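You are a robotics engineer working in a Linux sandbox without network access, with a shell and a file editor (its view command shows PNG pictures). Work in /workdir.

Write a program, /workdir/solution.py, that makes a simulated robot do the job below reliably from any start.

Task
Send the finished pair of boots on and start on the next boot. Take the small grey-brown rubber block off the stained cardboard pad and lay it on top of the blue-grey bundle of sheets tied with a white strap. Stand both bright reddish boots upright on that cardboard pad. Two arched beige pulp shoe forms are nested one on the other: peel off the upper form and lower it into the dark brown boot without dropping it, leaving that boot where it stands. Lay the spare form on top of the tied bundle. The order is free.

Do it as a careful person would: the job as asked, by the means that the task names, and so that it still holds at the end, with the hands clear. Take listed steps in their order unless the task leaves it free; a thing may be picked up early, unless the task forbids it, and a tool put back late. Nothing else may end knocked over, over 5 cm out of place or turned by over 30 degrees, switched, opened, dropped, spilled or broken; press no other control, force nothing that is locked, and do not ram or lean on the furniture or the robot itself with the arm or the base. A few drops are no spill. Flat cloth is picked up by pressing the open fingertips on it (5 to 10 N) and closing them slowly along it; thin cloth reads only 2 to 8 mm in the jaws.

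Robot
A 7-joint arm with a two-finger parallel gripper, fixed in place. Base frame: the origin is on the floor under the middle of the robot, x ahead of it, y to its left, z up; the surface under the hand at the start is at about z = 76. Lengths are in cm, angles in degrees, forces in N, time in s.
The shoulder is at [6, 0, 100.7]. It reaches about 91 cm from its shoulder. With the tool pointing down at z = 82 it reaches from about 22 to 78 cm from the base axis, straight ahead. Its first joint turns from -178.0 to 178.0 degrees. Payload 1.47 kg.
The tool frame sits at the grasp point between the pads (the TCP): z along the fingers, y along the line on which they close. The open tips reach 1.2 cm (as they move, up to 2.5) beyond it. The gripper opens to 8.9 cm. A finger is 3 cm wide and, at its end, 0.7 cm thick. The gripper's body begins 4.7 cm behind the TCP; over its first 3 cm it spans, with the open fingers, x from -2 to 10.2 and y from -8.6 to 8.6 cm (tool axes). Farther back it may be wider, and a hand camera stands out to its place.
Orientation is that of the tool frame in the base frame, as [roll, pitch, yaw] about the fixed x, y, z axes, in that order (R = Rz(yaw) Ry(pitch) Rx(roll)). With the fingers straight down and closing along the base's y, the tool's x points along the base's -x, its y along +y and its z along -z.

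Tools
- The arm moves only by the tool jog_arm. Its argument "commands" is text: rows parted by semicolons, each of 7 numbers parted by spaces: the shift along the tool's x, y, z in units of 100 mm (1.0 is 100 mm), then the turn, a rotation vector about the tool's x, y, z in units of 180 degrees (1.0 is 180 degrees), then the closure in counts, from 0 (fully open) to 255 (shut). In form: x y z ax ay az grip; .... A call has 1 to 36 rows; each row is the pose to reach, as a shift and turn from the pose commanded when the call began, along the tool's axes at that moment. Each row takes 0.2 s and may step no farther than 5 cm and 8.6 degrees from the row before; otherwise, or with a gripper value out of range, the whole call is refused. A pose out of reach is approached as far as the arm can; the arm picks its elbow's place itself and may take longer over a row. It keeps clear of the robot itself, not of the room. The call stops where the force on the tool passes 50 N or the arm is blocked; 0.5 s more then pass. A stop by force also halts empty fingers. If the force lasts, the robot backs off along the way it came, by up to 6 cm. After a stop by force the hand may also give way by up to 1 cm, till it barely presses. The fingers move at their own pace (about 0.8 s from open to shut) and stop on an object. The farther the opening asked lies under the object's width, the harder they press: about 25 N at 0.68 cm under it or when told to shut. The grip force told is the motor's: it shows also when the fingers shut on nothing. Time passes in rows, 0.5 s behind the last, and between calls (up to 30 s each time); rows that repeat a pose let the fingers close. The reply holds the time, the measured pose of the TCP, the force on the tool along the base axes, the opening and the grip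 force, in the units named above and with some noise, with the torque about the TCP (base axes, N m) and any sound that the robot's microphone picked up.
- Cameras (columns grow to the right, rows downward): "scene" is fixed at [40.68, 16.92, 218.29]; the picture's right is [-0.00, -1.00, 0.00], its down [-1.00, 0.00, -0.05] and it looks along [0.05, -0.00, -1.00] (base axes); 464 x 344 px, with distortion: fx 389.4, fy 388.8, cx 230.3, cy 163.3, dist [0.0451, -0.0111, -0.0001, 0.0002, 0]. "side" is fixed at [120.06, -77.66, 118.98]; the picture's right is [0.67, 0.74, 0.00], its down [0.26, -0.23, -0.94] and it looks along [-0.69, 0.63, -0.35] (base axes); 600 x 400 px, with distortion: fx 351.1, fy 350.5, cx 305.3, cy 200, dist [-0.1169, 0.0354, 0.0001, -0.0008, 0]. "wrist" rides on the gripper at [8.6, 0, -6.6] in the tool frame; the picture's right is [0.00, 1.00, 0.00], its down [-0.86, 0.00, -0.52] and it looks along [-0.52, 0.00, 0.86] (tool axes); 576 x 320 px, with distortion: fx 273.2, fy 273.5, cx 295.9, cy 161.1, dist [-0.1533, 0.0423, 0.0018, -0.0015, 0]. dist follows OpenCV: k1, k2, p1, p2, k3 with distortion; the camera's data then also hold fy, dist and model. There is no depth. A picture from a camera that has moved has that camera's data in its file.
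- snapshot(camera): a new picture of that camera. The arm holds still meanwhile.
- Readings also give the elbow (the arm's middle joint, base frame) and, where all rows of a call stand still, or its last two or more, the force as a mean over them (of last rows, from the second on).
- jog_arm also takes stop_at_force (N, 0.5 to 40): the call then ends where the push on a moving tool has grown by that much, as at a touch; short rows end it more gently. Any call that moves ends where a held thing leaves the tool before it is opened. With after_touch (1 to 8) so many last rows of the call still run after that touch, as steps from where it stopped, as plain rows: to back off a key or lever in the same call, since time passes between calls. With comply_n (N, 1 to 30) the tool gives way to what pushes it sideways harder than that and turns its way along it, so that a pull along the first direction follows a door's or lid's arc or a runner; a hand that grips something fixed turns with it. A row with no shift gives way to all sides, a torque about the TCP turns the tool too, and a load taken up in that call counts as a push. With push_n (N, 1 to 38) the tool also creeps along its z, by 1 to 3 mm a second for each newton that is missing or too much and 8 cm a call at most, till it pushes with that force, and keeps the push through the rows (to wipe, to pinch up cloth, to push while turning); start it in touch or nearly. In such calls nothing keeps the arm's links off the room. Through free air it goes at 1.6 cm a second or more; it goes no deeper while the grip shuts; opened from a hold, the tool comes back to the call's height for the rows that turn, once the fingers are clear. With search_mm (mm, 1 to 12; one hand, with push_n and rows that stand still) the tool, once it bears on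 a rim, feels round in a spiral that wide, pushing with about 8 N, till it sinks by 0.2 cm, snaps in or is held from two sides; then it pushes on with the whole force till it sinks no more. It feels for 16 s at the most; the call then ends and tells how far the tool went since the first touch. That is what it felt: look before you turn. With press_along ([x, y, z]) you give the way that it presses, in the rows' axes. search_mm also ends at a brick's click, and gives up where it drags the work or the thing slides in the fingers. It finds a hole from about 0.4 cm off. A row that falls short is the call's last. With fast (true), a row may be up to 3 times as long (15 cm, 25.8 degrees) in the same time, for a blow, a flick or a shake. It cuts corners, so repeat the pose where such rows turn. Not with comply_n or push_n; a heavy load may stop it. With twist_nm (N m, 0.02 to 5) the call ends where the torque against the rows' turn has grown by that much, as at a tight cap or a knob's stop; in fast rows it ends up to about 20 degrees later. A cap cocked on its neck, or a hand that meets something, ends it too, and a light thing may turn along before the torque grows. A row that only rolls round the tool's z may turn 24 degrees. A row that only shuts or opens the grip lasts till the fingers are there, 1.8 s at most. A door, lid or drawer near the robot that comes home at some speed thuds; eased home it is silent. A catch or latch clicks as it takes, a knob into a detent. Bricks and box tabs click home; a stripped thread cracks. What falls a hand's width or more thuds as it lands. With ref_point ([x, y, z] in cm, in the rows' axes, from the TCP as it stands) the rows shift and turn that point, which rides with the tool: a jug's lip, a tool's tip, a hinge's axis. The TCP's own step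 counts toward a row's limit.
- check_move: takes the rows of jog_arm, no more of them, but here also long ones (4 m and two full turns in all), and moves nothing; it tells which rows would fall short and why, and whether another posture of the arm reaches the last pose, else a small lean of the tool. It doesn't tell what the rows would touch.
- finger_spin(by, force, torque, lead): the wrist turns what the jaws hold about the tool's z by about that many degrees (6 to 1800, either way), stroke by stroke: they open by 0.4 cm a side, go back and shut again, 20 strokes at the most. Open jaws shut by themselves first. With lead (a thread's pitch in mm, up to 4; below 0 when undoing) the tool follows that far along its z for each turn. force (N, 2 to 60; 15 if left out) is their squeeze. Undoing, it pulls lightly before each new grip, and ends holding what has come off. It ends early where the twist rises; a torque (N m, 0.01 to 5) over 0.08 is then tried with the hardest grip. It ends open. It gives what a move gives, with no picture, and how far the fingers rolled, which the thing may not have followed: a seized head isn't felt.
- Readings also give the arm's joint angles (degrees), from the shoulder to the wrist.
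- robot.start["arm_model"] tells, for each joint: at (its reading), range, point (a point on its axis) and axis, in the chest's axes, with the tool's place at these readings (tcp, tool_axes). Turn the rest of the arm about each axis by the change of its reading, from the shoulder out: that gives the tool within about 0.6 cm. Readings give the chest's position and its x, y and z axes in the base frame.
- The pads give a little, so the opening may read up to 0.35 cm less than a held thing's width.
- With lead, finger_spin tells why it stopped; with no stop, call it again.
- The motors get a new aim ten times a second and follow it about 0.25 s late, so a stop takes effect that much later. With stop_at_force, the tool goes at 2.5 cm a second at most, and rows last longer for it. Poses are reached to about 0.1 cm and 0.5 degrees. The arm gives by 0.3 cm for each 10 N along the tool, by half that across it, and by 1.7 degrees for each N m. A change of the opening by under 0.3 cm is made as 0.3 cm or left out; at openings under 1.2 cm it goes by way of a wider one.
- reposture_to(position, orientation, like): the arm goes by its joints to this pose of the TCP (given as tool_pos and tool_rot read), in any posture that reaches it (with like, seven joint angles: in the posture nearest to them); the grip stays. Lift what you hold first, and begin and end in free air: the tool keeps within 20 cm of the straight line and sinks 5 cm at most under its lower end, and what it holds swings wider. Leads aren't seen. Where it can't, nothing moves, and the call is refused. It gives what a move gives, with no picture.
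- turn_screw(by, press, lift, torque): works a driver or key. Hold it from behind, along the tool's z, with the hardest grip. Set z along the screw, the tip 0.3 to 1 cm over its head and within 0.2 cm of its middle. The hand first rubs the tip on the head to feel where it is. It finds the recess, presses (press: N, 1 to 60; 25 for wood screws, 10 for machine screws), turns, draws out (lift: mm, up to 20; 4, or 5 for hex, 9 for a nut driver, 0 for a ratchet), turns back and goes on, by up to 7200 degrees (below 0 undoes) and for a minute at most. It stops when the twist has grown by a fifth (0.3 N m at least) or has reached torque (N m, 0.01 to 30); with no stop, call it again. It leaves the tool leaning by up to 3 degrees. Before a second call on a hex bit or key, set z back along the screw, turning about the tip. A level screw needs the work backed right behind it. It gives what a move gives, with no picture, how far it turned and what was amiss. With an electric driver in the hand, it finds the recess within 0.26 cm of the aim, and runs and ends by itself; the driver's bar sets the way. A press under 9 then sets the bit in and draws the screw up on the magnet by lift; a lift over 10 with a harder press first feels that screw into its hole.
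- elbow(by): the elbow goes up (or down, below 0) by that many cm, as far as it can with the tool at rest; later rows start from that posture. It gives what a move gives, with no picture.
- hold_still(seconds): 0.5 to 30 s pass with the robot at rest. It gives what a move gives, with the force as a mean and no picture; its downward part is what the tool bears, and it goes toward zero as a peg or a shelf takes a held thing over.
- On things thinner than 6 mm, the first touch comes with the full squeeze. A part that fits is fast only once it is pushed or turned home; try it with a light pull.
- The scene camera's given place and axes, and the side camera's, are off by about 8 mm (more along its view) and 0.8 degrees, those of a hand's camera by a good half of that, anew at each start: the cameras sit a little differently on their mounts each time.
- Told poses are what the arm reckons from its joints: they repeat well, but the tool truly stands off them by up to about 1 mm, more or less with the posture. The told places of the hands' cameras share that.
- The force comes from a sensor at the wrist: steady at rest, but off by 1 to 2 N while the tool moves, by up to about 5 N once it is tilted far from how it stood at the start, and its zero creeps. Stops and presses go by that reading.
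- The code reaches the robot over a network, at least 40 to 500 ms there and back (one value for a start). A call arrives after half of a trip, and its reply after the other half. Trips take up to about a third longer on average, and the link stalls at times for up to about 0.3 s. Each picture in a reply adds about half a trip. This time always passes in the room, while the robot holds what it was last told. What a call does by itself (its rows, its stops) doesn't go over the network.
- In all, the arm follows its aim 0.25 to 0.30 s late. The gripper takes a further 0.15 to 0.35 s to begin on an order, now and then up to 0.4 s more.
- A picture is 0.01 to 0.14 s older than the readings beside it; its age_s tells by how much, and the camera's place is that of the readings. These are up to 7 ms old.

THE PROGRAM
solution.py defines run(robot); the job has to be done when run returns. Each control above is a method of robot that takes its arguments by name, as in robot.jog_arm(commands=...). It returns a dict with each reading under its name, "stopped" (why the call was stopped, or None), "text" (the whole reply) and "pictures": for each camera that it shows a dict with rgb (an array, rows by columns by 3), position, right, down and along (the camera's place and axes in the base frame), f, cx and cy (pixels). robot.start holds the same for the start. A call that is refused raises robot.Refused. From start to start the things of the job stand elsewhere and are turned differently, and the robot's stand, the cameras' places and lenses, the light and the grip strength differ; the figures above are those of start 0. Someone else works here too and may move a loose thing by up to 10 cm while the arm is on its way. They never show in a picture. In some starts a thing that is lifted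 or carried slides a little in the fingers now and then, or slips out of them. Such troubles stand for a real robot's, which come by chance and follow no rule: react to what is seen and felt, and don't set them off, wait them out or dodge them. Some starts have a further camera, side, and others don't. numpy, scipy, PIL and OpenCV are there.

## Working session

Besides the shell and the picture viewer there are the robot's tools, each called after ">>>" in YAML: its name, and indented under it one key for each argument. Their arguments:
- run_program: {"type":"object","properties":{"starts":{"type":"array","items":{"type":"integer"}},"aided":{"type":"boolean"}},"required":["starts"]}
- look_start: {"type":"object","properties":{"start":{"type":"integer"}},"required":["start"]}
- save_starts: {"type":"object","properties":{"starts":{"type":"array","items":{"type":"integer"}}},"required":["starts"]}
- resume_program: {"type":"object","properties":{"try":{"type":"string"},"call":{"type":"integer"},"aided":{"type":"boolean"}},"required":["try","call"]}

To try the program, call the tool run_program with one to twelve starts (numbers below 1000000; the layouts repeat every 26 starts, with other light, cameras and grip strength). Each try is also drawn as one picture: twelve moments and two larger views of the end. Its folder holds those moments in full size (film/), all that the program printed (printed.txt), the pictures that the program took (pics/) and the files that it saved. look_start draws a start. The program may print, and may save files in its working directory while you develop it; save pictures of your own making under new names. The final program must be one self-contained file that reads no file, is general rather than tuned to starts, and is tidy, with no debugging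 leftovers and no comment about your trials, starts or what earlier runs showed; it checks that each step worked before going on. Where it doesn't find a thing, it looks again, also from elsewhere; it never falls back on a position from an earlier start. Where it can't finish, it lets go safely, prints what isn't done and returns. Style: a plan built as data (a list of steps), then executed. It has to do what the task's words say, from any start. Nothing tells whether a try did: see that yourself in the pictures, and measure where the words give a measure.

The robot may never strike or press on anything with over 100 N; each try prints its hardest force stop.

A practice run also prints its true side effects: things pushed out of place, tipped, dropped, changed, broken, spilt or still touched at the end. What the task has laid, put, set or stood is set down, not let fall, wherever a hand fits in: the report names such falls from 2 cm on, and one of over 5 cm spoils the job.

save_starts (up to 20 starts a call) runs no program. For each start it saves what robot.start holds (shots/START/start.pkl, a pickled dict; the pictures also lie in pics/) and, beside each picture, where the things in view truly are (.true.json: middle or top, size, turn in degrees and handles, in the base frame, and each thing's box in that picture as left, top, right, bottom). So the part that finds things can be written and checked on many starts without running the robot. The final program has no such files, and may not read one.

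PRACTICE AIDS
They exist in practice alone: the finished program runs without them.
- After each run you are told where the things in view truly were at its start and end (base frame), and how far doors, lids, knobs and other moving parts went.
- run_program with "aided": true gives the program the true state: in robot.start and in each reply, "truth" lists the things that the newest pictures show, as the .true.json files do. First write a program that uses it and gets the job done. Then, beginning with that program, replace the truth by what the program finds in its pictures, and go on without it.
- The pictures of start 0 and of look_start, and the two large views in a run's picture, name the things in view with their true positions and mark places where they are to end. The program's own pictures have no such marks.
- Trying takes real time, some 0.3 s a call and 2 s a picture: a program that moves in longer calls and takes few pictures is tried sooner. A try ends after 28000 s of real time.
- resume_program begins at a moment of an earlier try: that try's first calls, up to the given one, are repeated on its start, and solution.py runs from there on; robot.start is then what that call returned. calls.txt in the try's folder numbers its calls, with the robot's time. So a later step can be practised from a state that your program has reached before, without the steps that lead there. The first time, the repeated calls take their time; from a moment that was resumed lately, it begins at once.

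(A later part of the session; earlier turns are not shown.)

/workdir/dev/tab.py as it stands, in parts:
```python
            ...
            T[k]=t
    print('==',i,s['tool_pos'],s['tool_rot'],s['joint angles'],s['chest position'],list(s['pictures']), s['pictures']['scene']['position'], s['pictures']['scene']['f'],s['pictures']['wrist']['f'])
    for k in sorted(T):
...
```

View /workdir/dev/m_scene0.png

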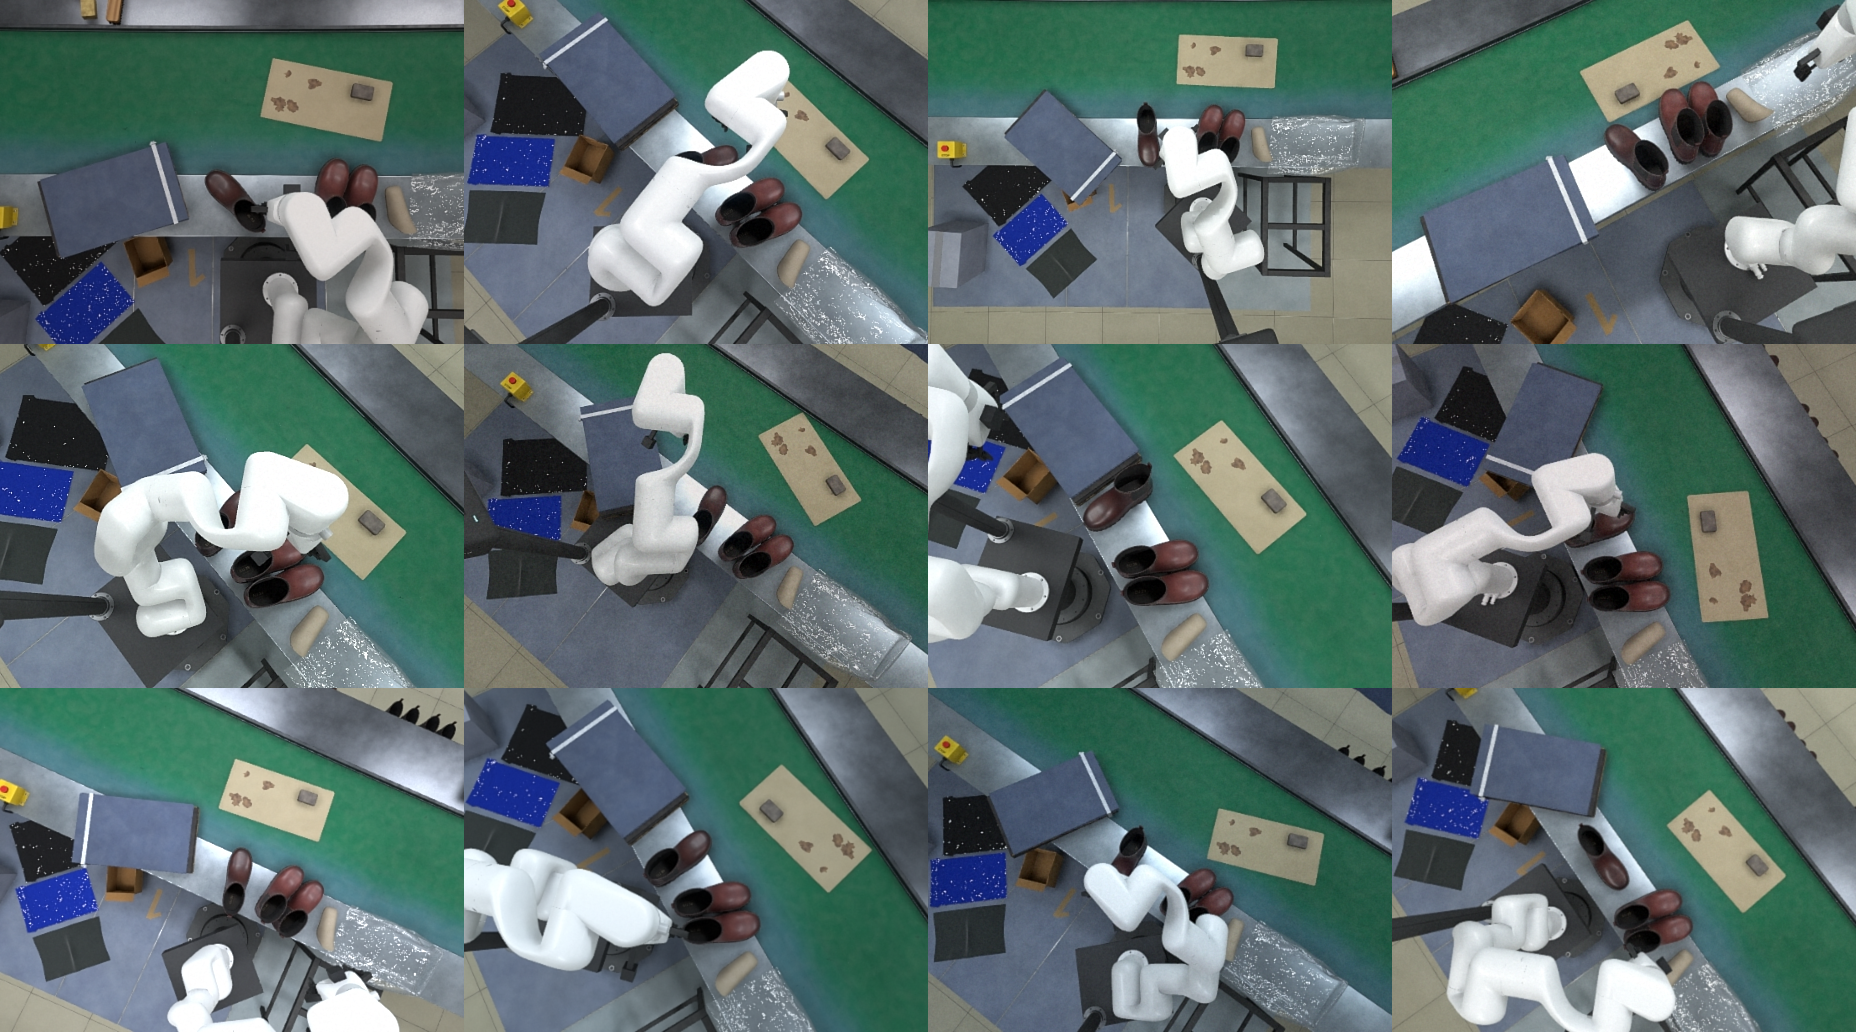

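View /workdir/dev/m_wrist0.png

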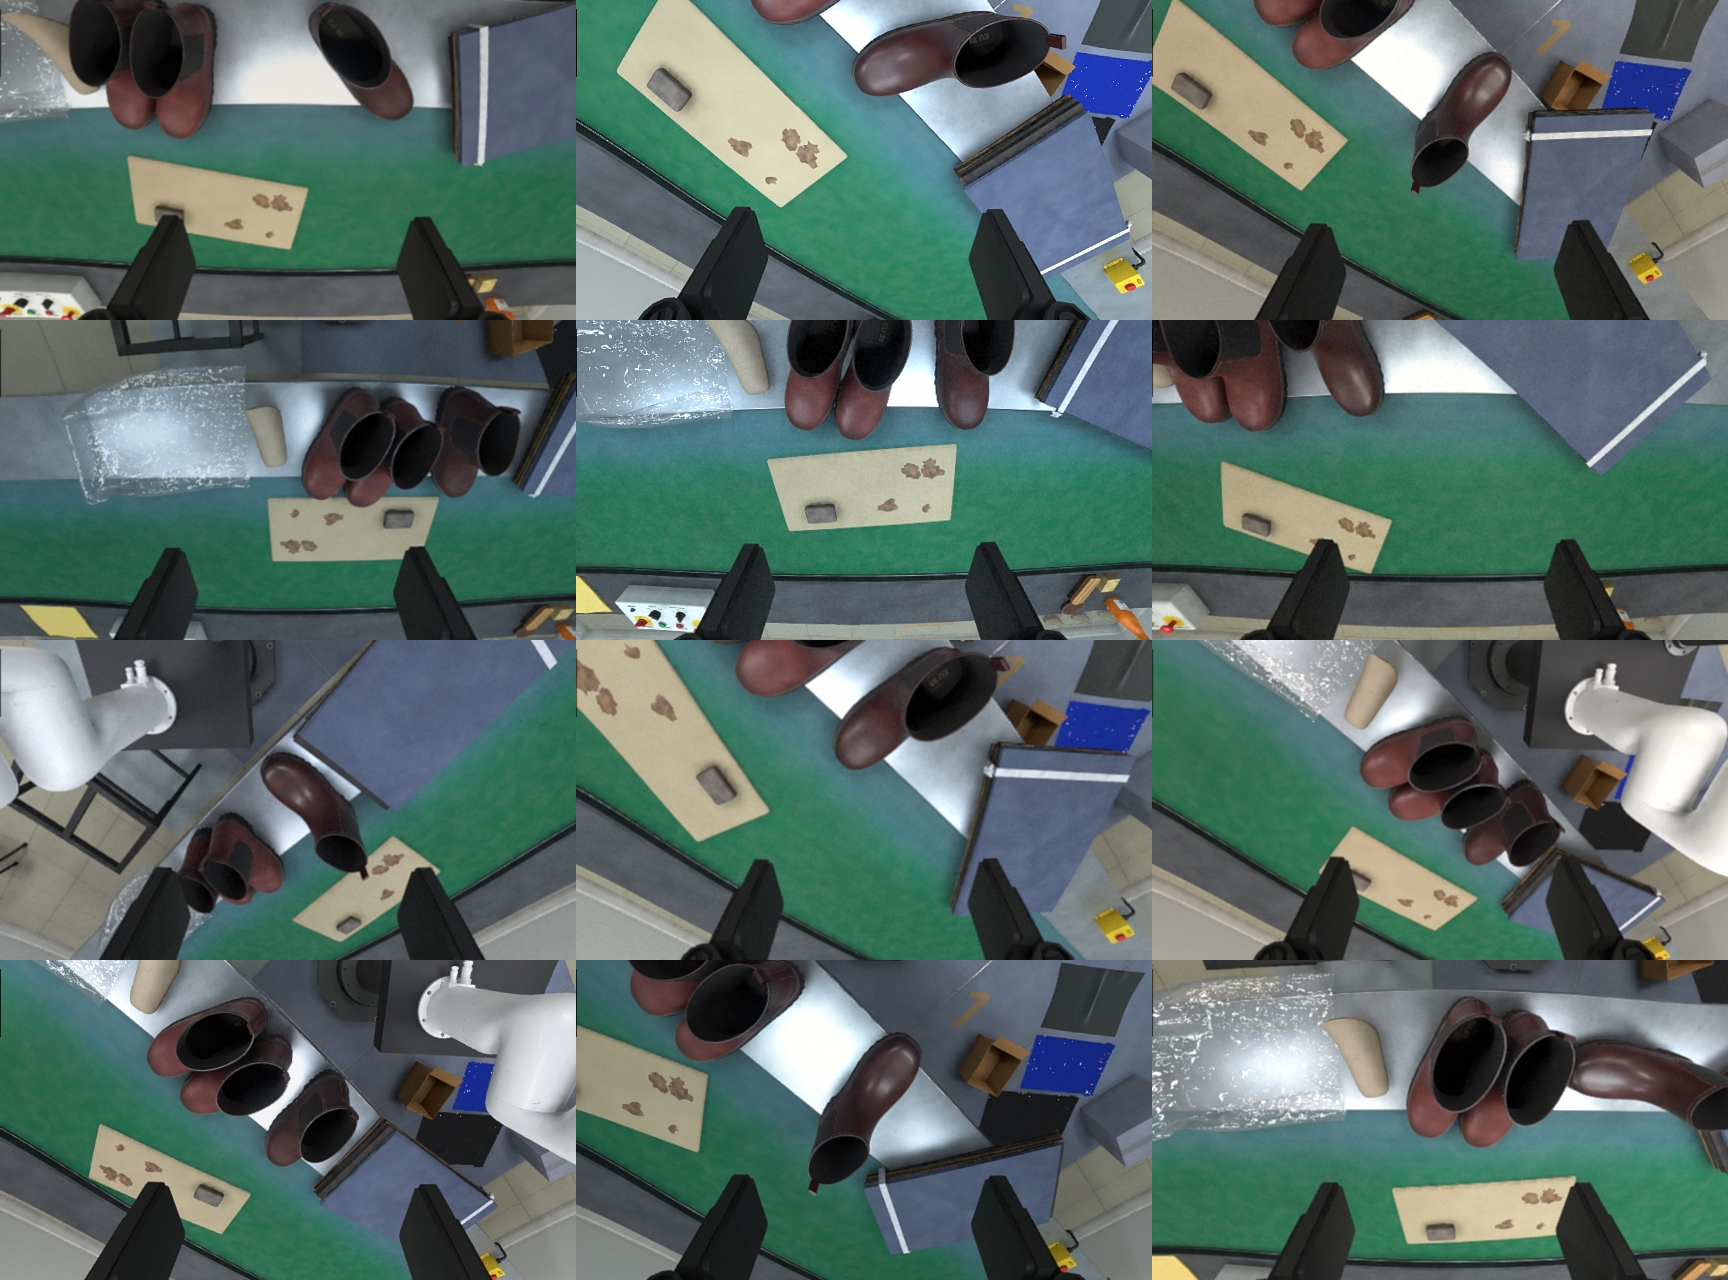

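```bash
cd /workdir; python3 - <<'E'
from PIL import Image
ids=[1,2,3,6,8,13]
w,h,n=600,400,3
im=Image.new('RGB',(w*n,h*2))
for j,i in enumerate(ids):
    im.paste(Image.open(f'/workdir/shots/{i}/pics/000_side.png'),((j%n)*w,(j//n)*h))
im.save('/workdir/dev/m_side.png')
E
```

```text
(no output)
```

View /workdir/dev/m_side.png

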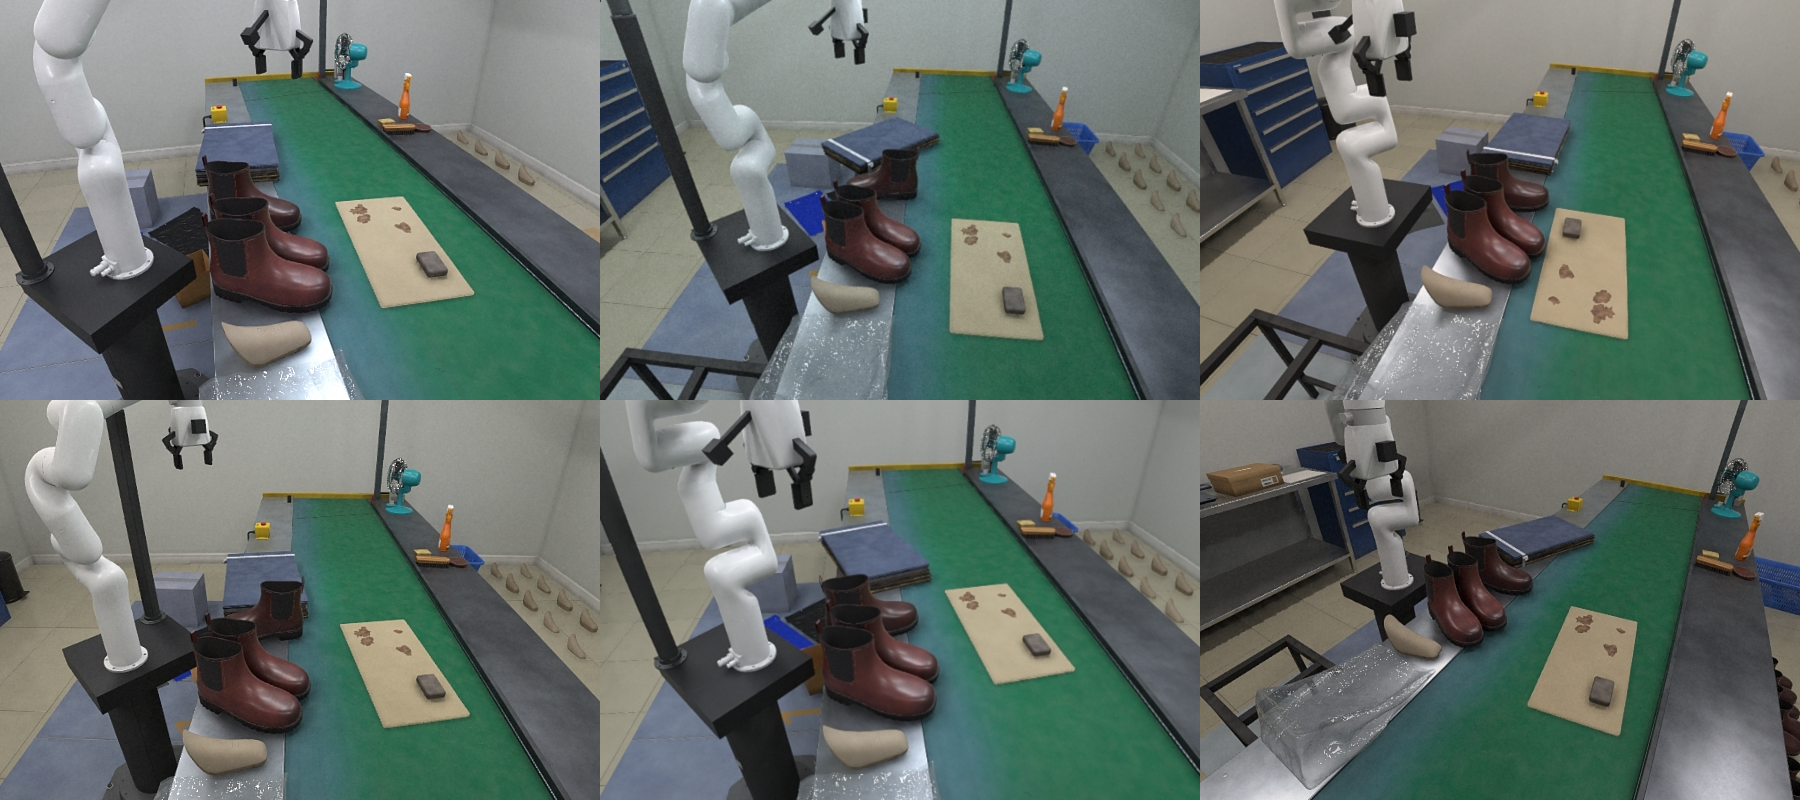

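```bash
cd /workdir; cat > dev/lib0.py <<'E'
import numpy as np, cv2, pickle, time
from scipy.spatial.transform import Rotation as Rot

CAM_AT = np.array([8.6, 0.0, -6.6])
CAM_AXES = np.array([[0, 1, 0], [-0.8563, 0, -0.5166], [-0.5166, 0, 0.8563]]).T
UP = np.array([0.0, 0.0, 1.0])

def unit(v):
    v = np.asarray(v, float)
    return v / np.linalg.norm(v)

def heading(deg):
    return np.array([np.cos(np.radians(deg)), np.sin(np.radians(deg)), 0.0])

def turn(axis, deg):
    return Rot.from_rotvec(unit(axis) * np.radians(deg)).as_matrix()

def frame(z, y):
    z = unit(z); y = unit(y - z * (np.dot(y, z)))
    return np.column_stack([np.cross(y, z), y, z])

def look_pose(eye, target, right):
    along = unit(np.asarray(target, float) - eye)
    right = unit(right - along * np.dot(right, along))
    C = np.column_stack([right, np.cross(along, right), along])
    R = Rot.from_matrix(C @ CAM_AXES.T).as_matrix()
    return eye - R @ CAM_AT, R

class Kin:
    def __init__(self, start):
        m = start['arm_model']
        A = np.array(start['chest axes']).T; o = np.array(start['chest position'])
        self.q0 = np.array(m['at']); self.lim = np.array(m['range'])
        self.pt = np.array(m['point']) @ A.T + o
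        self.ax = np.array([unit(a) for a in m['axis']]) @ A.T
        self.tcp = A @ np.array(m['tcp']) + o
        self.R0 = Rot.from_matrix(A @ np.array(m['tool_axes']).T).as_matrix()
    def fk(self, q):
        Rs = Rot.from_rotvec(self.ax * np.radians(q - self.q0)[:, None]).as_matrix()
        R = np.eye(3); t = np.zeros(3); P = []; W = []
        for i in range(7):
            P.append(R @ self.pt[i] + t); W.append(R @ self.ax[i])
            t = t + R @ (self.pt[i] - Rs[i] @ self.pt[i]); R = R @ Rs[i]
        return R @ self.tcp + t, R @ self.R0, np.array(P), np.array(W)
    def ik(self, p, R, q, it=60, margin=4):
        q = np.array(q, float)
        for _ in range(it):
            pp, RR, P, W = self.fk(q)
            e = np.r_[p - pp, 30 * Rot.from_matrix(R @ RR.T).as_rotvec()]
            if np.linalg.norm(e) < 0.05: break
            J = np.vstack([np.cross(W, pp - P).T, 30 * W.T])
            d = np.degrees(J.T @ np.linalg.solve(J @ J.T + 4 * np.eye(6), e))
            q = np.clip(q + d * min(1, 15 / np.abs(d).max()), self.lim[:, 0] + margin, self.lim[:, 1] - margin)
        return q, np.linalg.norm(e)

class Arm:
    def __init__(self, robot):
        self.robot = robot; self.grip = 0; self.take(robot.start); self.shots = []
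        self.kin = Kin(robot.start) if 'arm_model' in robot.start else None
    def take(self, r):
        self.last = r
        if 'tool_pos' in r:
            self.p = np.array(r['tool_pos'], float)
            self.R = Rot.from_euler('xyz', r['tool_rot'], degrees=True).as_matrix()
            self.q = np.array(r['joint angles'])
        return r
    def rows(self, way, step=4.5, ang=8.0):
        out = []; p, R = self.p, self.R
        for p1, R1 in way:
            rv = Rot.from_matrix(R.T @ R1).as_rotvec()
            n = max(1, int(np.ceil(max(np.linalg.norm(p1 - p) / step, np.degrees(np.linalg.norm(rv)) / ang))))
            out += [(p + (p1 - p) * k / n, R @ Rot.from_rotvec(rv * k / n).as_matrix()) for k in range(1, n + 1)]
            p, R = p1, R1
        return out
    def text(self, rows):
        return '; '.join(' '.join('%.5f' % v for v in np.r_[self.R.T @ (p - self.p) / 10, Rot.from_matrix(self.R.T @ R).as_rotvec() / np.pi]) + ' %d' % self.grip for p, R in rows)
    def path(self, way, step=4.5, ang=8.0, **kw):
        rows = self.rows([(np.asarray(p, float), R) for p, R in way], step, ang)
        for i in range(0, len(rows), 36):
            r = self.take(self.robot.jog_arm(commands=self.text(rows[i:i + 36]), **kw))
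            if r['stopped']: break
        return r
    def move(self, p, R=None, **kw):
        return self.path([(p, self.R if R is None else R)], **kw)
    def fingers(self, g, n=1):
        self.grip = g
        return self.take(self.robot.jog_arm(commands='; '.join(['0 0 0 0 0 0 %d' % g] * n)))
    def posture(self, p, R, like=None):
        kw = {} if like is None else dict(like=[float(v) for v in like])
        return self.take(self.robot.reposture_to(position=[float(v) for v in p], orientation=[float(v) for v in Rot.from_matrix(R).as_euler('xyz', degrees=True)], **kw))
    def snap(self, cam='wrist'):
        r = self.robot.snapshot(camera=cam)
        self.shots.append(dict(cam=cam, pic=r['pictures'][cam], p=self.p, R=self.R, truth=r.get('truth')))
        return r
    def save(self):
        pickle.dump(self.shots, open('myshots.pkl', 'wb'))
    def say(self, tag=''):
        r = self.last
        print(tag, 't', r['time_s'], r['tool_pos'], r['tool_rot'], 'F', r['contact_force'], 'T', r['wrist_torque'], 'gap', r['finger_gap'], r['gripper_force'], 'q', r['joint angles'], 'STOP', r['stopped'])
def things(r, name):
    return sorted([t for t in r['truth'] if name in t['name']], key=lambda t: -(t.get('centre') or t.get('top'))[2])
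E
cat > dev/e1.py <<'E'
def run(robot):
    import os; print(os.getcwd())
    a = Arm(robot)
    print(robot.start['truth'])
    c = np.array([45.7,-26.1,81.0]); yaw=10
    r=a.move([33.7,-26,120]); print(r['text'], list(r['pictures']), r.keys())
    # az: direction from target to the eye, relative to the form's heading
    for az, el, d in [(180,88,24),(180,60,22),(200,40,22),(230,35,22),(270,60,22),(270,30,22),(270,10,22),(240,10,22),(215,10,22),(270,45,26),(300,45,24),(330,60,24),(270,80,30)]:
        h = heading(yaw+az)
        eye = c + d*(h*np.cos(np.radians(el)) + UP*np.sin(np.radians(el)))
        p,R = look_pose(eye, c, np.cross(h, UP))
        a.move(p,R); a.say(str((az,el,d))+str(np.round(p,1)))
        r=a.snap()
    print(r['text'], r.keys())
    a.save()
E
cat dev/lib0.py dev/e1.py > solution.py
cat > dev/t.py <<'E'
import sys; sys.path.insert(0,'dev')
from lib0 import *
s=pickle.load(open('shots/3/start.pkl','rb'))
k=Kin(s); q=k.q0
c = np.array([45.7,-26.1,81.0]); yaw=10
for az, el, d in [(180,88,24),(180,60,22),(200,40,22),(230,35,22),(270,60,22),(270,30,22),(270,10,22),(240,10,22),(215,10,22),(270,45,26),(300,45,24),(330,60,24),(270,80,30)]:
    h = heading(yaw+az)
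    eye = c + d*(h*np.cos(np.radians(el)) + UP*np.sin(np.radians(el)))
    p,R = look_pose(eye, c, np.cross(h, UP))
    q,e=k.ik(p,R,q); print(az,el,p.round(1),R[:,2].round(2),q.round(),round(e,2), k.fk(q)[2][[3,4,6]].round().tolist())
print(k.fk(np.zeros(7)))
E
python3 dev/t.py
```

```text
180 88 [ 49.1 -25.5  95. ] [-0.48 -0.08 -0.87] [-28.  27.   6.  83. -18.  95. 151.] 0.01 [[22.0, -8.0, 124.0], [55.0, -21.0, 120.0], [56.0, -24.0, 108.0]]
180 60 [ 43.2 -26.5  93.3] [-0.02 -0.   -1.  ] [-40.   0.   5. 122.  -1.  58. 135.] 0.01 [[10.0, -3.0, 130.0], [37.0, -22.0, 118.0], [43.0, -26.0, 108.0]]
200 40 [ 40.  -29.4  91.7] [ 0.28  0.16 -0.95] [-45.  -3.  -3. 131.  24.  51.  87.] 0.0 [[8.0, -3.0, 130.0], [30.0, -27.0, 115.0], [36.0, -32.0, 106.0]]
230 35 [ 42.  -32.6  91.1] [ 0.2   0.35 -0.91] [-47.  13.  -5. 111.  25.  68.  56.] 0.02 [[14.0, -9.0, 128.0], [33.0, -35.0, 115.0], [39.0, -38.0, 105.0]]
270 60 [ 46.1 -28.6  93.3] [ 0.   -0.02 -1.  ] [-36.   6.   1. 116.  -1.  57.  45.] 0.0 [[13.0, -5.0, 129.0], [40.0, -24.0, 118.0], [46.0, -28.0, 108.0]]
270 30 [ 47.1 -34.3  90.4] [-0.08  0.48 -0.88] [-46.  36.  -2.  76.  16.  92.  30.] 0.01 [[21.0, -16.0, 121.0], [44.0, -41.0, 115.0], [48.0, -41.0, 103.0]]
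270 10 [ 47.6 -37.   87. ] [-0.13  0.74 -0.66] [-57.  75.  25.  23.   5. 124.  40.] 0.79 [[24.0, -24.0, 104.0], [45.0, -52.0, 108.0], [49.0, -47.0, 97.0]]
240 10 [ 41.9 -36.5  87. ] [ 0.26  0.71 -0.66] [-52. 112.  28.   1.  28. 154.  76.] 35.81 [[24.0, -19.0, 86.0], [42.0, -48.0, 79.0], [45.0, -37.0, 75.0]]
215 10 [ 37.9 -33.9  87. ] [ 0.53  0.53 -0.66] [-47. 114.  34.   1.  39. 161. 105.] 49.69 [[25.0, -16.0, 85.0], [45.0, -44.0, 76.0], [47.0, -32.0, 77.0]]
270 45 [ 47.2 -34.4  95. ] [-0.04  0.24 -0.97] [-40.  97.   8.   1.   3. 155.  41.] 37.92 [[28.0, -18.0, 92.0], [54.0, -41.0, 94.0], [50.0, -35.0, 85.0]]
300 45 [ 50.2 -31.5  93.6] [-0.15  0.18 -0.97] [-34.  97.   5.   1.  -3. 153.  13.] 35.02 [[30.0, -16.0, 92.0], [58.0, -36.0, 95.0], [53.0, -32.0, 85.0]]
330 60 [ 49.  -27.3  95. ] [ 0.02 -0.01 -1.  ] [-29. 106.   3.   1. -10. 164. -19.] 53.01 [[30.0, -13.0, 88.0], [60.0, -30.0, 85.0], [51.0, -27.0, 78.0]]
270 80 [ 45.6 -25.7 101.3] [ 0.06 -0.35 -0.93] [-31. 106. -14.   1. -23. 170.  31.] 62.44 [[28.0, -15.0, 88.0], [59.0, -32.0, 85.0], [47.0, -31.0, 80.0]]
(array([-4.12210778e+00, -2.48998387e-02,  1.88936022e+02]), array([[-9.99999966e-01, -2.37168573e-04, -1.12648344e-04],
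       [ 2.37168372e-04, -9.99999972e-01,  1.79514178e-06],
       [-1.12648766e-04,  1.76842509e-06,  9.99999994e-01]]), array([[ 5.99000000e+00, -2.12000000e-02,  1.00700000e+02],
       [ 5.99000000e+00, -2.12000000e-02,  1.00700000e+02],
       [ 5.98933126e+00, -1.71210023e-02,  1.29996848e+02],
       [ 1.12368790e+01, -2.36746566e-02,  1.29997674e+02],
       [ 3.48077107e+00, -2.00265634e-02,  1.64251471e+02],
       [ 3.48077107e+00, -2.00265634e-02,  1.64251471e+02],
       [-4.11843483e+00, -2.34231906e-02,  1.73956019e+02]]), array([[ 0.00000000e+00,  0.00000000e+00,  1.00000000e+00],
       [ 2.67662309e-04,  9.99999984e-01,  0.00000000e+00],
       [-5.67914785e-05,  3.02052511e-05,  9.99999999e-01],
       [ 2.04221370e-04,  9.99999999e-01,  1.11478677e-05],
       [-8.45513619e-05, -7.28116354e-05,  1.00000001e+00],
       [ 2.36857197e-04,  9.99999992e-01, -2.11580068e-05],
       [-1.12573470e-04,  1.19512661e-06,  9.99999994e-01]]))
```

```bash
cd /workdir; sed -i "s/self.q0 = np.array(m\['at'\]); self.lim = np.array(m\['range'\])/self.q0 = np.array(m['at']); self.lim = np.array(m['range']); self.lim[3,0]=22/" dev/lib0.py
sed -i "s/(270,10,22),(240,10,22),(215,10,22)/(270,12,22),(240,10,22),(215,10,22)/" dev/e1.py dev/t.py; python3 dev/t.py | head -13; cat dev/lib0.py dev/e1.py > solution.py
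```

```text
180 88 [ 49.1 -25.5  95. ] [-0.48 -0.08 -0.87] [-28.  27.   6.  83. -18.  95. 151.] 0.01 [[22.0, -8.0, 124.0], [55.0, -21.0, 120.0], [56.0, -24.0, 108.0]]
180 60 [ 43.2 -26.5  93.3] [-0.02 -0.   -1.  ] [-40.   0.   5. 122.  -1.  58. 135.] 0.01 [[10.0, -3.0, 130.0], [37.0, -22.0, 118.0], [43.0, -26.0, 108.0]]
200 40 [ 40.  -29.4  91.7] [ 0.28  0.16 -0.95] [-45.  -3.  -3. 131.  24.  51.  87.] 0.0 [[8.0, -3.0, 130.0], [30.0, -27.0, 115.0], [36.0, -32.0, 106.0]]
230 35 [ 42.  -32.6  91.1] [ 0.2   0.35 -0.91] [-47.  13.  -5. 111.  25.  68.  56.] 0.02 [[14.0, -9.0, 128.0], [33.0, -35.0, 115.0], [39.0, -38.0, 105.0]]
270 60 [ 46.1 -28.6  93.3] [ 0.   -0.02 -1.  ] [-36.   6.   1. 116.  -1.  57.  45.] 0.0 [[13.0, -5.0, 129.0], [40.0, -24.0, 118.0], [46.0, -28.0, 108.0]]
270 30 [ 47.1 -34.3  90.4] [-0.08  0.48 -0.88] [-46.  36.  -2.  76.  16.  92.  30.] 0.01 [[21.0, -16.0, 121.0], [44.0, -41.0, 115.0], [48.0, -41.0, 103.0]]
270 12 [ 47.6 -36.8  87.3] [-0.13  0.72 -0.68] [-55.  73.  13.  26.  14. 124.  37.] 1.63 [[24.0, -23.0, 105.0], [46.0, -51.0, 107.0], [49.0, -47.0, 96.0]]
240 10 [ 41.9 -36.5  87. ] [ 0.26  0.71 -0.66] [-69.  39.  10.  85.  30.  91.  42.] 0.01 [[15.0, -21.0, 120.0], [32.0, -49.0, 107.0], [38.0, -47.0, 97.0]]
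215 10 [ 37.9 -33.9  87. ] [ 0.53  0.53 -0.66] [-73.  20.   7. 116.  45.  72.  44.] 0.01 [[11.0, -14.0, 126.0], [24.0, -41.0, 107.0], [30.0, -42.0, 97.0]]
270 45 [ 47.2 -34.4  95. ] [-0.04  0.24 -0.97] [-55.  23.  14.  89.   3.  80.  38.] 0.0 [[16.0, -13.0, 126.0], [43.0, -35.0, 120.0], [48.0, -38.0, 110.0]]
300 45 [ 50.2 -31.5  93.6] [-0.15  0.18 -0.97] [-51.  28.  19.  84.  -5.  83.  18.] 0.03 [[19.0, -13.0, 124.0], [48.0, -32.0, 119.0], [53.0, -34.0, 108.0]]
330 60 [ 49.  -27.3  95. ] [ 0.02 -0.01 -1.  ] [-56.   8.  25. 111.  -4.  61. -10.] 0.02 [[13.0, -6.0, 129.0], [42.0, -23.0, 120.0], [49.0, -27.0, 110.0]]
270 80 [ 45.6 -25.7 101.3] [ 0.06 -0.35 -0.93] [-57. -12.  29. 125. -14.  53.  59.] 0.0 [[7.0, 3.0, 130.0], [37.0, -14.0, 123.0], [45.0, -20.0, 115.0]]
```

>>> run_program:
  starts: [3]
  aided: true

```text
start 3: the program ran to its end; ended at 29 s after 27 calls; force stops 0; side effects: none; picture: runs/003_start3/film.png
truly, at the start (base frame, cm): crepe rubber block middle [70.0, 7.0, 77.0], turned -90.0 degrees; tied sheet bundle top [46.3, 60.5, 81.5], turned 86.0 degrees; reddish right boot middle [48.4, -11.3, 85.8], turned -23.0 degrees; stained cardboard pad middle [75.0, -5.0, 75.7], turned -90.0 degrees; reddish left boot middle [50.5, -1.9, 85.9], turned -16.0 degrees; pulp shoe form middle [45.7, -26.1, 81.3], turned 10.0 degrees; dark right boot middle [47.9, 16.1, 85.8], turned 10.0 degrees; pulp shoe form middle [45.7, -26.1, 80.9], turned 10.0 degrees
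truly, at the end (base frame, cm): crepe rubber block middle [70.0, 7.0, 77.0], turned -90.0 degrees; tied sheet bundle top [46.3, 60.5, 81.5], turned 86.0 degrees; reddish right boot middle [48.4, -11.3, 85.8], turned -23.0 degrees; stained cardboard pad middle [75.0, -5.0, 75.7], turned -90.0 degrees; reddish left boot middle [50.5, -1.9, 85.9], turned -16.0 degrees; pulp shoe form middle [45.7, -26.1, 81.3], turned 10.0 degrees; dark right boot middle [47.9, 16.1, 85.8], turned 10.0 degrees; pulp shoe form middle [45.7, -26.1, 80.9], turned 10.0 degrees; clear form bag middle [46.4, -50.3, 78.7]
08, -0.07, 0.03] gap 8.88 0.1 q [-24.3, 27.0, 1.9, 83.2, -16.3, 94.5, 149.8] STOP None
(180, 60, 22)[ 43.2 -26.5  93.3] t 6.2 [43.23, -26.44, 93.24] [-180.0, -1.3, -170.4] F [0.1, -0.3, 0.0] T [0.03, 0.02, 0.0] gap 8.88 0.1 q [-34.1, 0.3, -0.8, 122.3, -1.1, 58.3, 136.0] STOP None
(200, 40, 22)[ 40.  -29.4  91.7] t 7.7 [40.01, -29.36, 91.61] [179.7, 19.2, -149.9] F [-0.3, 0.1, -0.2] T [0.02, -0.03, -0.02] gap 8.88 0.1 q [-39.2, -2.5, -9.2, 130.6, 24.1, 50.8, 86.3] STOP None
(230, 35, 22)[ 42.  -32.6  91.1] t 9.2 [41.89, -32.59, 91.04] [-179.9, 23.9, -119.7] F [-0.3, 0.3, 0.3] T [-0.03, 0.0, -0.04] gap 8.88 0.0 q [-42.2, 12.9, -10.4, 111.3, 26.3, 68.0, 54.6] STOP None
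(270, 60, 22)[ 46.1 -28.6  93.3] t 11.9 [46.14, -28.68, 93.38] [179.6, -1.2, -80.3] F [0.0, 0.5, -0.2] T [-0.07, 0.0, 0.0] gap 8.88 0.2 q [-30.6, 6.0, -4.6, 115.6, -0.7, 57.8, 45.5] STOP None
(270, 30, 22)[ 47.1 -34.3  90.4] t 13.4 [47.2, -34.3, 90.41] [-179.6, 28.9, -79.7] F [-0.5, 0.3, 0.5] T [-0.04, -0.05, -0.06] gap 8.88 0.0 q [-45.4, 36.4, -2.2, 76.2, 16.6, 92.2, 29.4] STOP None
(270, 12, 22)[ 47.6 -36.8  87.3] t 15.6 [47.56, -36.6, 87.5] [179.8, 46.0, -80.1] F [-0.9, 1.1, 0.1] T [-0.08, -0.03, -0.11] gap 8.88 0.0 q [-52.3, 69.6, 2.1, 28.1, 22.0, 122.3, 34.2] STOP None
(240, 10, 22)[ 41.9 -36.5  87. ] t 17.2 [41.9, -36.41, 86.89] [179.8, 49.1, -110.3] F [0.0, 0.6, -0.1] T [0.01, 0.05, -0.06] gap 8.88 0.0 q [-56.0, 39.5, -7.7, 84.2, 38.2, 95.1, 36.5] STOP None
(215, 10, 22)[ 37.9 -33.9  87. ] t 19.5 [37.99, -34.04, 86.92] [179.6, 48.8, -135.3] F [-0.8, 0.3, -0.3] T [0.08, -0.06, -0.11] gap 8.88 0.0 q [-55.6, 20.9, -12.1, 114.7, 49.9, 76.8, 41.0] STOP None
(270, 45, 26)[ 47.2 -34.4  95. ] t 22.9 [46.91, -34.32, 95.01] [-179.9, 13.9, -80.1] F [-0.1, 0.2, 0.1] T [-0.03, -0.01, -0.01] gap 8.88 0.0 q [-37.9, 22.3, -7.0, 89.4, 10.9, 80.0, 32.5] STOP None
(300, 45, 24)[ 50.2 -31.5  93.6] t 24.5 [50.28, -31.54, 93.68] [-179.9, 13.7, -50.0] F [0.1, 0.0, 0.2] T [-0.01, 0.02, -0.01] gap 8.88 0.0 q [-35.1, 26.7, -2.3, 84.3, 4.2, 82.3, 11.7] STOP None
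(330, 60, 24)[ 49.  -27.3  95. ] t 26.2 [48.97, -27.21, 94.95] [179.8, -1.2, -19.9] F [0.2, 0.3, -0.3] T [-0.05, 0.05, 0.01] gap 8.88 0.1 q [-33.7, 7.4, 1.4, 111.3, -0.1, 60.2, -12.4] STOP None
(270, 80, 30)[ 45.6 -25.7 101.3] t 28.7 [45.62, -25.74, 101.34] [180.0, -21.0, -79.8] F [0.3, 0.2, -0.3] T [-0.05, 0.04, -0.01] gap 8.88 0.1 q [-32.5, -10.3, 5.9, 125.0, -19.5, 53.9, 63.2] STOP None
taken dict_keys(['stopped', 'text', 'taken', 'truth', 'pictures'])
```

```bash
cd /workdir; ls runs/*/ runs/*/pics; head -c 3000 runs/003_start3/printed.txt | tail -c 1800; head -5 runs/003_start3/calls.txt | cut -c1-300
cat > dev/mont.py <<'E'
import sys,glob
from PIL import Image, ImageDraw
def mont(files,out,n=3,scale=1.0):
    ims=[Image.open(f) if isinstance(f,str) else Image.fromarray(f) for f in files]
    w=int(max(i.width for i in ims)*scale);h=int(max(i.height for i in ims)*scale)
    im=Image.new('RGB',(w*n,h*((len(ims)+n-1)//n)))
    for j,i in enumerate(ims):
        i=i.convert('RGB').resize((int(i.width*scale),int(i.height*scale)),Image.LANCZOS)
        if isinstance(files[j],str): ImageDraw.Draw(i).text((3,3),files[j].split('/')[-1],fill=(255,255,0))
        im.paste(i,((j%n)*w,(j//n)*h))
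    im.save(out)
if __name__=='__main__':
    mont(sys.argv[4:],sys.argv[1],int(sys.argv[2]),float(sys.argv[3]))
E
python3 dev/mont.py dev/m.png 3 1 $(ls runs/003_start3/pics/*wrist.png | tail -13 | head -12)
```

```text
runs/003_start3/:
calls.txt
film
film.png
myshots.pkl
pics
printed.txt
solution.py

runs/003_start3/pics:
000_scene.json
000_scene.png
000_side.json
000_side.png
000_wrist.json
000_wrist.png
003_wrist.json
003_wrist.png
006_wrist.json
006_wrist.png
008_wrist.json
008_wrist.png
010_wrist.json
010_wrist.png
013_wrist.json
013_wrist.png
015_wrist.json
015_wrist.png
017_wrist.json
017_wrist.png
020_wrist.json
020_wrist.png
022_wrist.json
022_wrist.png
025_wrist.json
025_wrist.png
027_wrist.json
027_wrist.png
029_wrist.json
029_wrist.png
032_wrist.json
032_wrist.png
 0.2, 0.3]
wrist_torque: [-0.03, -0.01, 0.0]
finger_gap: 8.88
gripper_force: 0.0
joint angles: [-35.7, -13.5, -6.1, 92.2, -1.4, 101.3, 138.2]
elbow: [4.19, 0.59, 130.4]
joints allow a turn about the tool's z of: [40.0, -360.0]
chest position: [-0.02, -0.02, 100.7]
chest axes: [[1.0, 0.0, 0.0001], [0.0, 1.0, 0.0], [-0.0001, 0.0, 1.0]] [] dict_keys(['stopped', 'text', 'time_s', 'tool_pos', 'tool_rot', 'contact_force', 'wrist_torque', 'finger_gap', 'gripper_force', 'joint angles', 'elbow', "joints allow a turn about the tool's z of", 'chest position', 'chest axes', 'truth', 'pictures'])
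(180, 88, 24)[ 49.1 -25.5  95. ] t 3.8 [49.23, -25.58, 95.13] [-179.6, -28.9, -170.0] F [-0.6, 0.3, -0.3] T [-0.08, -0.07, 0.03] gap 8.88 0.1 q [-24.3, 27.0, 1.9, 83.2, -16.3, 94.5, 149.8] STOP None
(180, 60, 22)[ 43.2 -26.5  93.3] t 6.2 [43.23, -26.44, 93.24] [-180.0, -1.3, -170.4] F [0.1, -0.3, 0.0] T [0.03, 0.02, 0.0] gap 8.88 0.1 q [-34.1, 0.3, -0.8, 122.3, -1.1, 58.3, 136.0] STOP None
(200, 40, 22)[ 40.  -29.4  91.7] t 7.7 [40.01, -29.36, 91.61] [179.7, 19.2, -149.9] F [-0.3, 0.1, -0.2] T [0.02, -0.03, -0.02] gap 8.88 0.1 q [-39.2, -2.5, -9.2, 130.6, 24.1, 50.8, 86.3] STOP None
(230, 35, 22)[ 42.  -32.6  91.1] t 9.2 [41.89, -32.59, 91.04] [-179.9, 23.9, -119.7] F [-0.3, 0.3, 0.3] T [-0.03, 0.0, -0.04] gap 8.88 0.0 q [-42.2, 12.9, -10.4, 111.3, 26.3, 68.0, 54.6] STOP None
(270, 60, 22)[ 46.1 -28.6  93.3] t 11.9 [46.14, -28.68, 93.38] [179.6, -1.2, -80.3] F [0.0, 0.5, -0.2] T [-0.07, 0.0, 0.0] gap 8.88 0.2 q [-30.6, 6.0, -4.6, 115.6, -0.7, 57.8, 45.5] STOP None
(270, 30, 22)[ 47.1 -34.3  90.4] t 13.4 [47.2, -34.3, 90.41] [-179.6, 28.9, -79.7] F [-0.5, 0.3, 0.5] T [-0.04, -0.05, -0.06] gap 8.88 0.0 q [-45.4, 36.4, -2.2, 76.2, 16.6, 92.2, 29.4] STOP None
(270, 12, 22)[ 47.6 -36.8  87.3] t 1 1.0 s jog_arm
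2 3.8 s jog_arm
3 3.9 s snapshot
4 6.2 s jog_arm
5 6.2 s snapshot
```

View /workdir/dev/m.png

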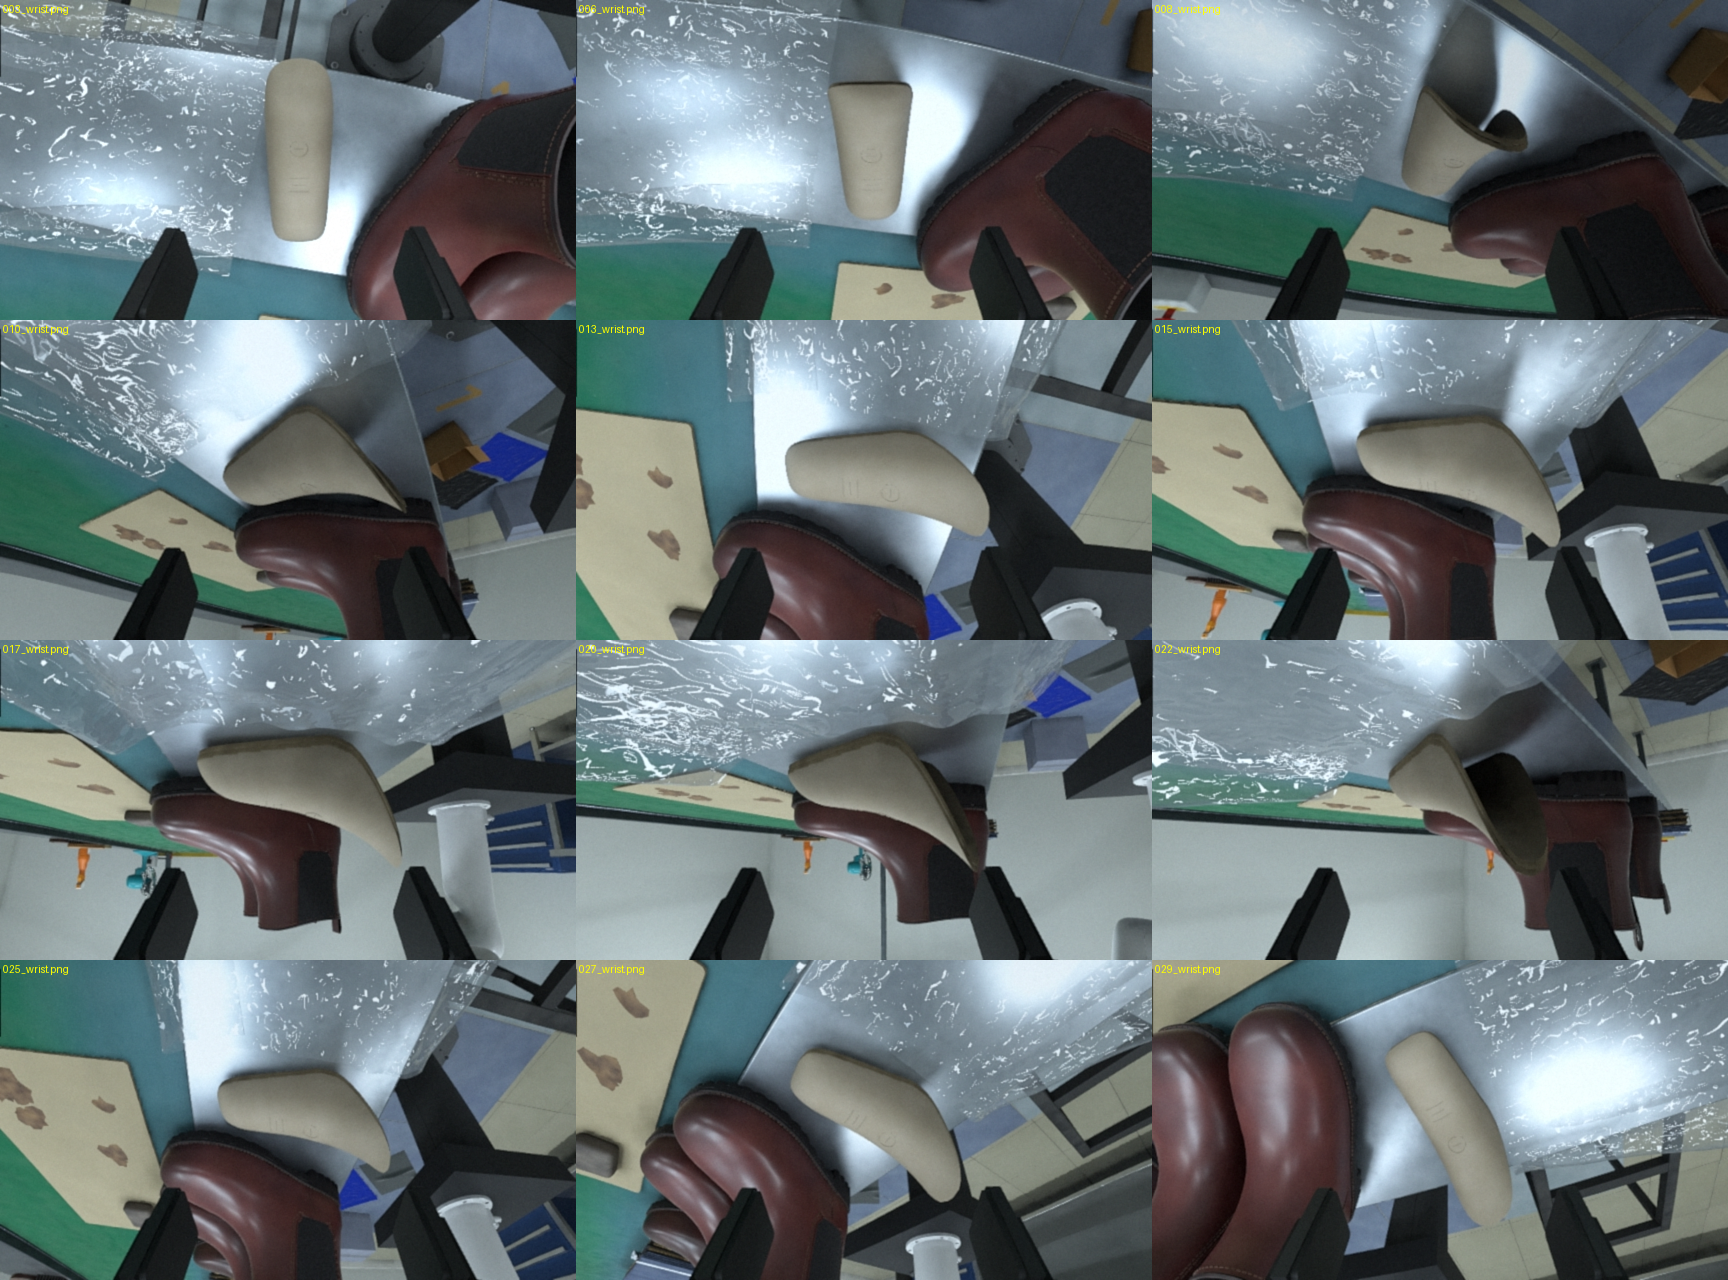

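```bash
cd /workdir; mkdir -p data; cp runs/003_start3/myshots.pkl data/form3.pkl; cat > dev/e2.py <<'E'
def run(robot):
    a = Arm(robot)
    a.snap()
    c = np.array([74,-14,76.0])
    for az, el, d in [(180,88,40),(180,60,40),(180,45,45),(230,60,38),(270,65,36),(310,80,34),(340,85,34),(270,85,40),(220,75,30),(180,65,28),(170,60,40)]:
        h = heading(az)
        eye = c + d*(h*np.cos(np.radians(el)) + UP*np.sin(np.radians(el)))
        if el>80: eye[0]-=14
        p,R = look_pose(eye, c, np.cross(h, UP))
        a.move(p,R); a.fingers(0,2); a.say(str((az,el,d))+str(np.round(p,1)))
        r=a.snap()
    for g in (60,120,180,255,0):
        a.fingers(g); a.say(g); a.snap()
    a.save()
E
cat dev/lib0.py dev/e2.py > solution.py
python3 - <<'E'
import pickle
for i in range(8):
    p=pickle.load(open(f'/workdir/shots/{i}/start.pkl','rb'))['pictures']['wrist'];print(p['f'],p['cx'],p['cy'],p['dist'])
E
```

```text
273.2 295.9 161.1 [-0.1533  0.0423  0.0018 -0.0015  0.    ]
273.2 295.9 161.1 [-0.1533  0.0423  0.0018 -0.0015  0.    ]
273.2 295.9 161.1 [-0.1533  0.0423  0.0018 -0.0015  0.    ]
273.2 295.9 161.1 [-0.1533  0.0423  0.0018 -0.0015  0.    ]
273.2 295.9 161.1 [-0.1533  0.0423  0.0018 -0.0015  0.    ]
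273.2 295.9 161.1 [-0.1533  0.0423  0.0018 -0.0015  0.    ]
273.2 295.9 161.1 [-0.1533  0.0423  0.0018 -0.0015  0.    ]
273.2 295.9 161.1 [-0.1533  0.0423  0.0018 -0.0015  0.    ]
```

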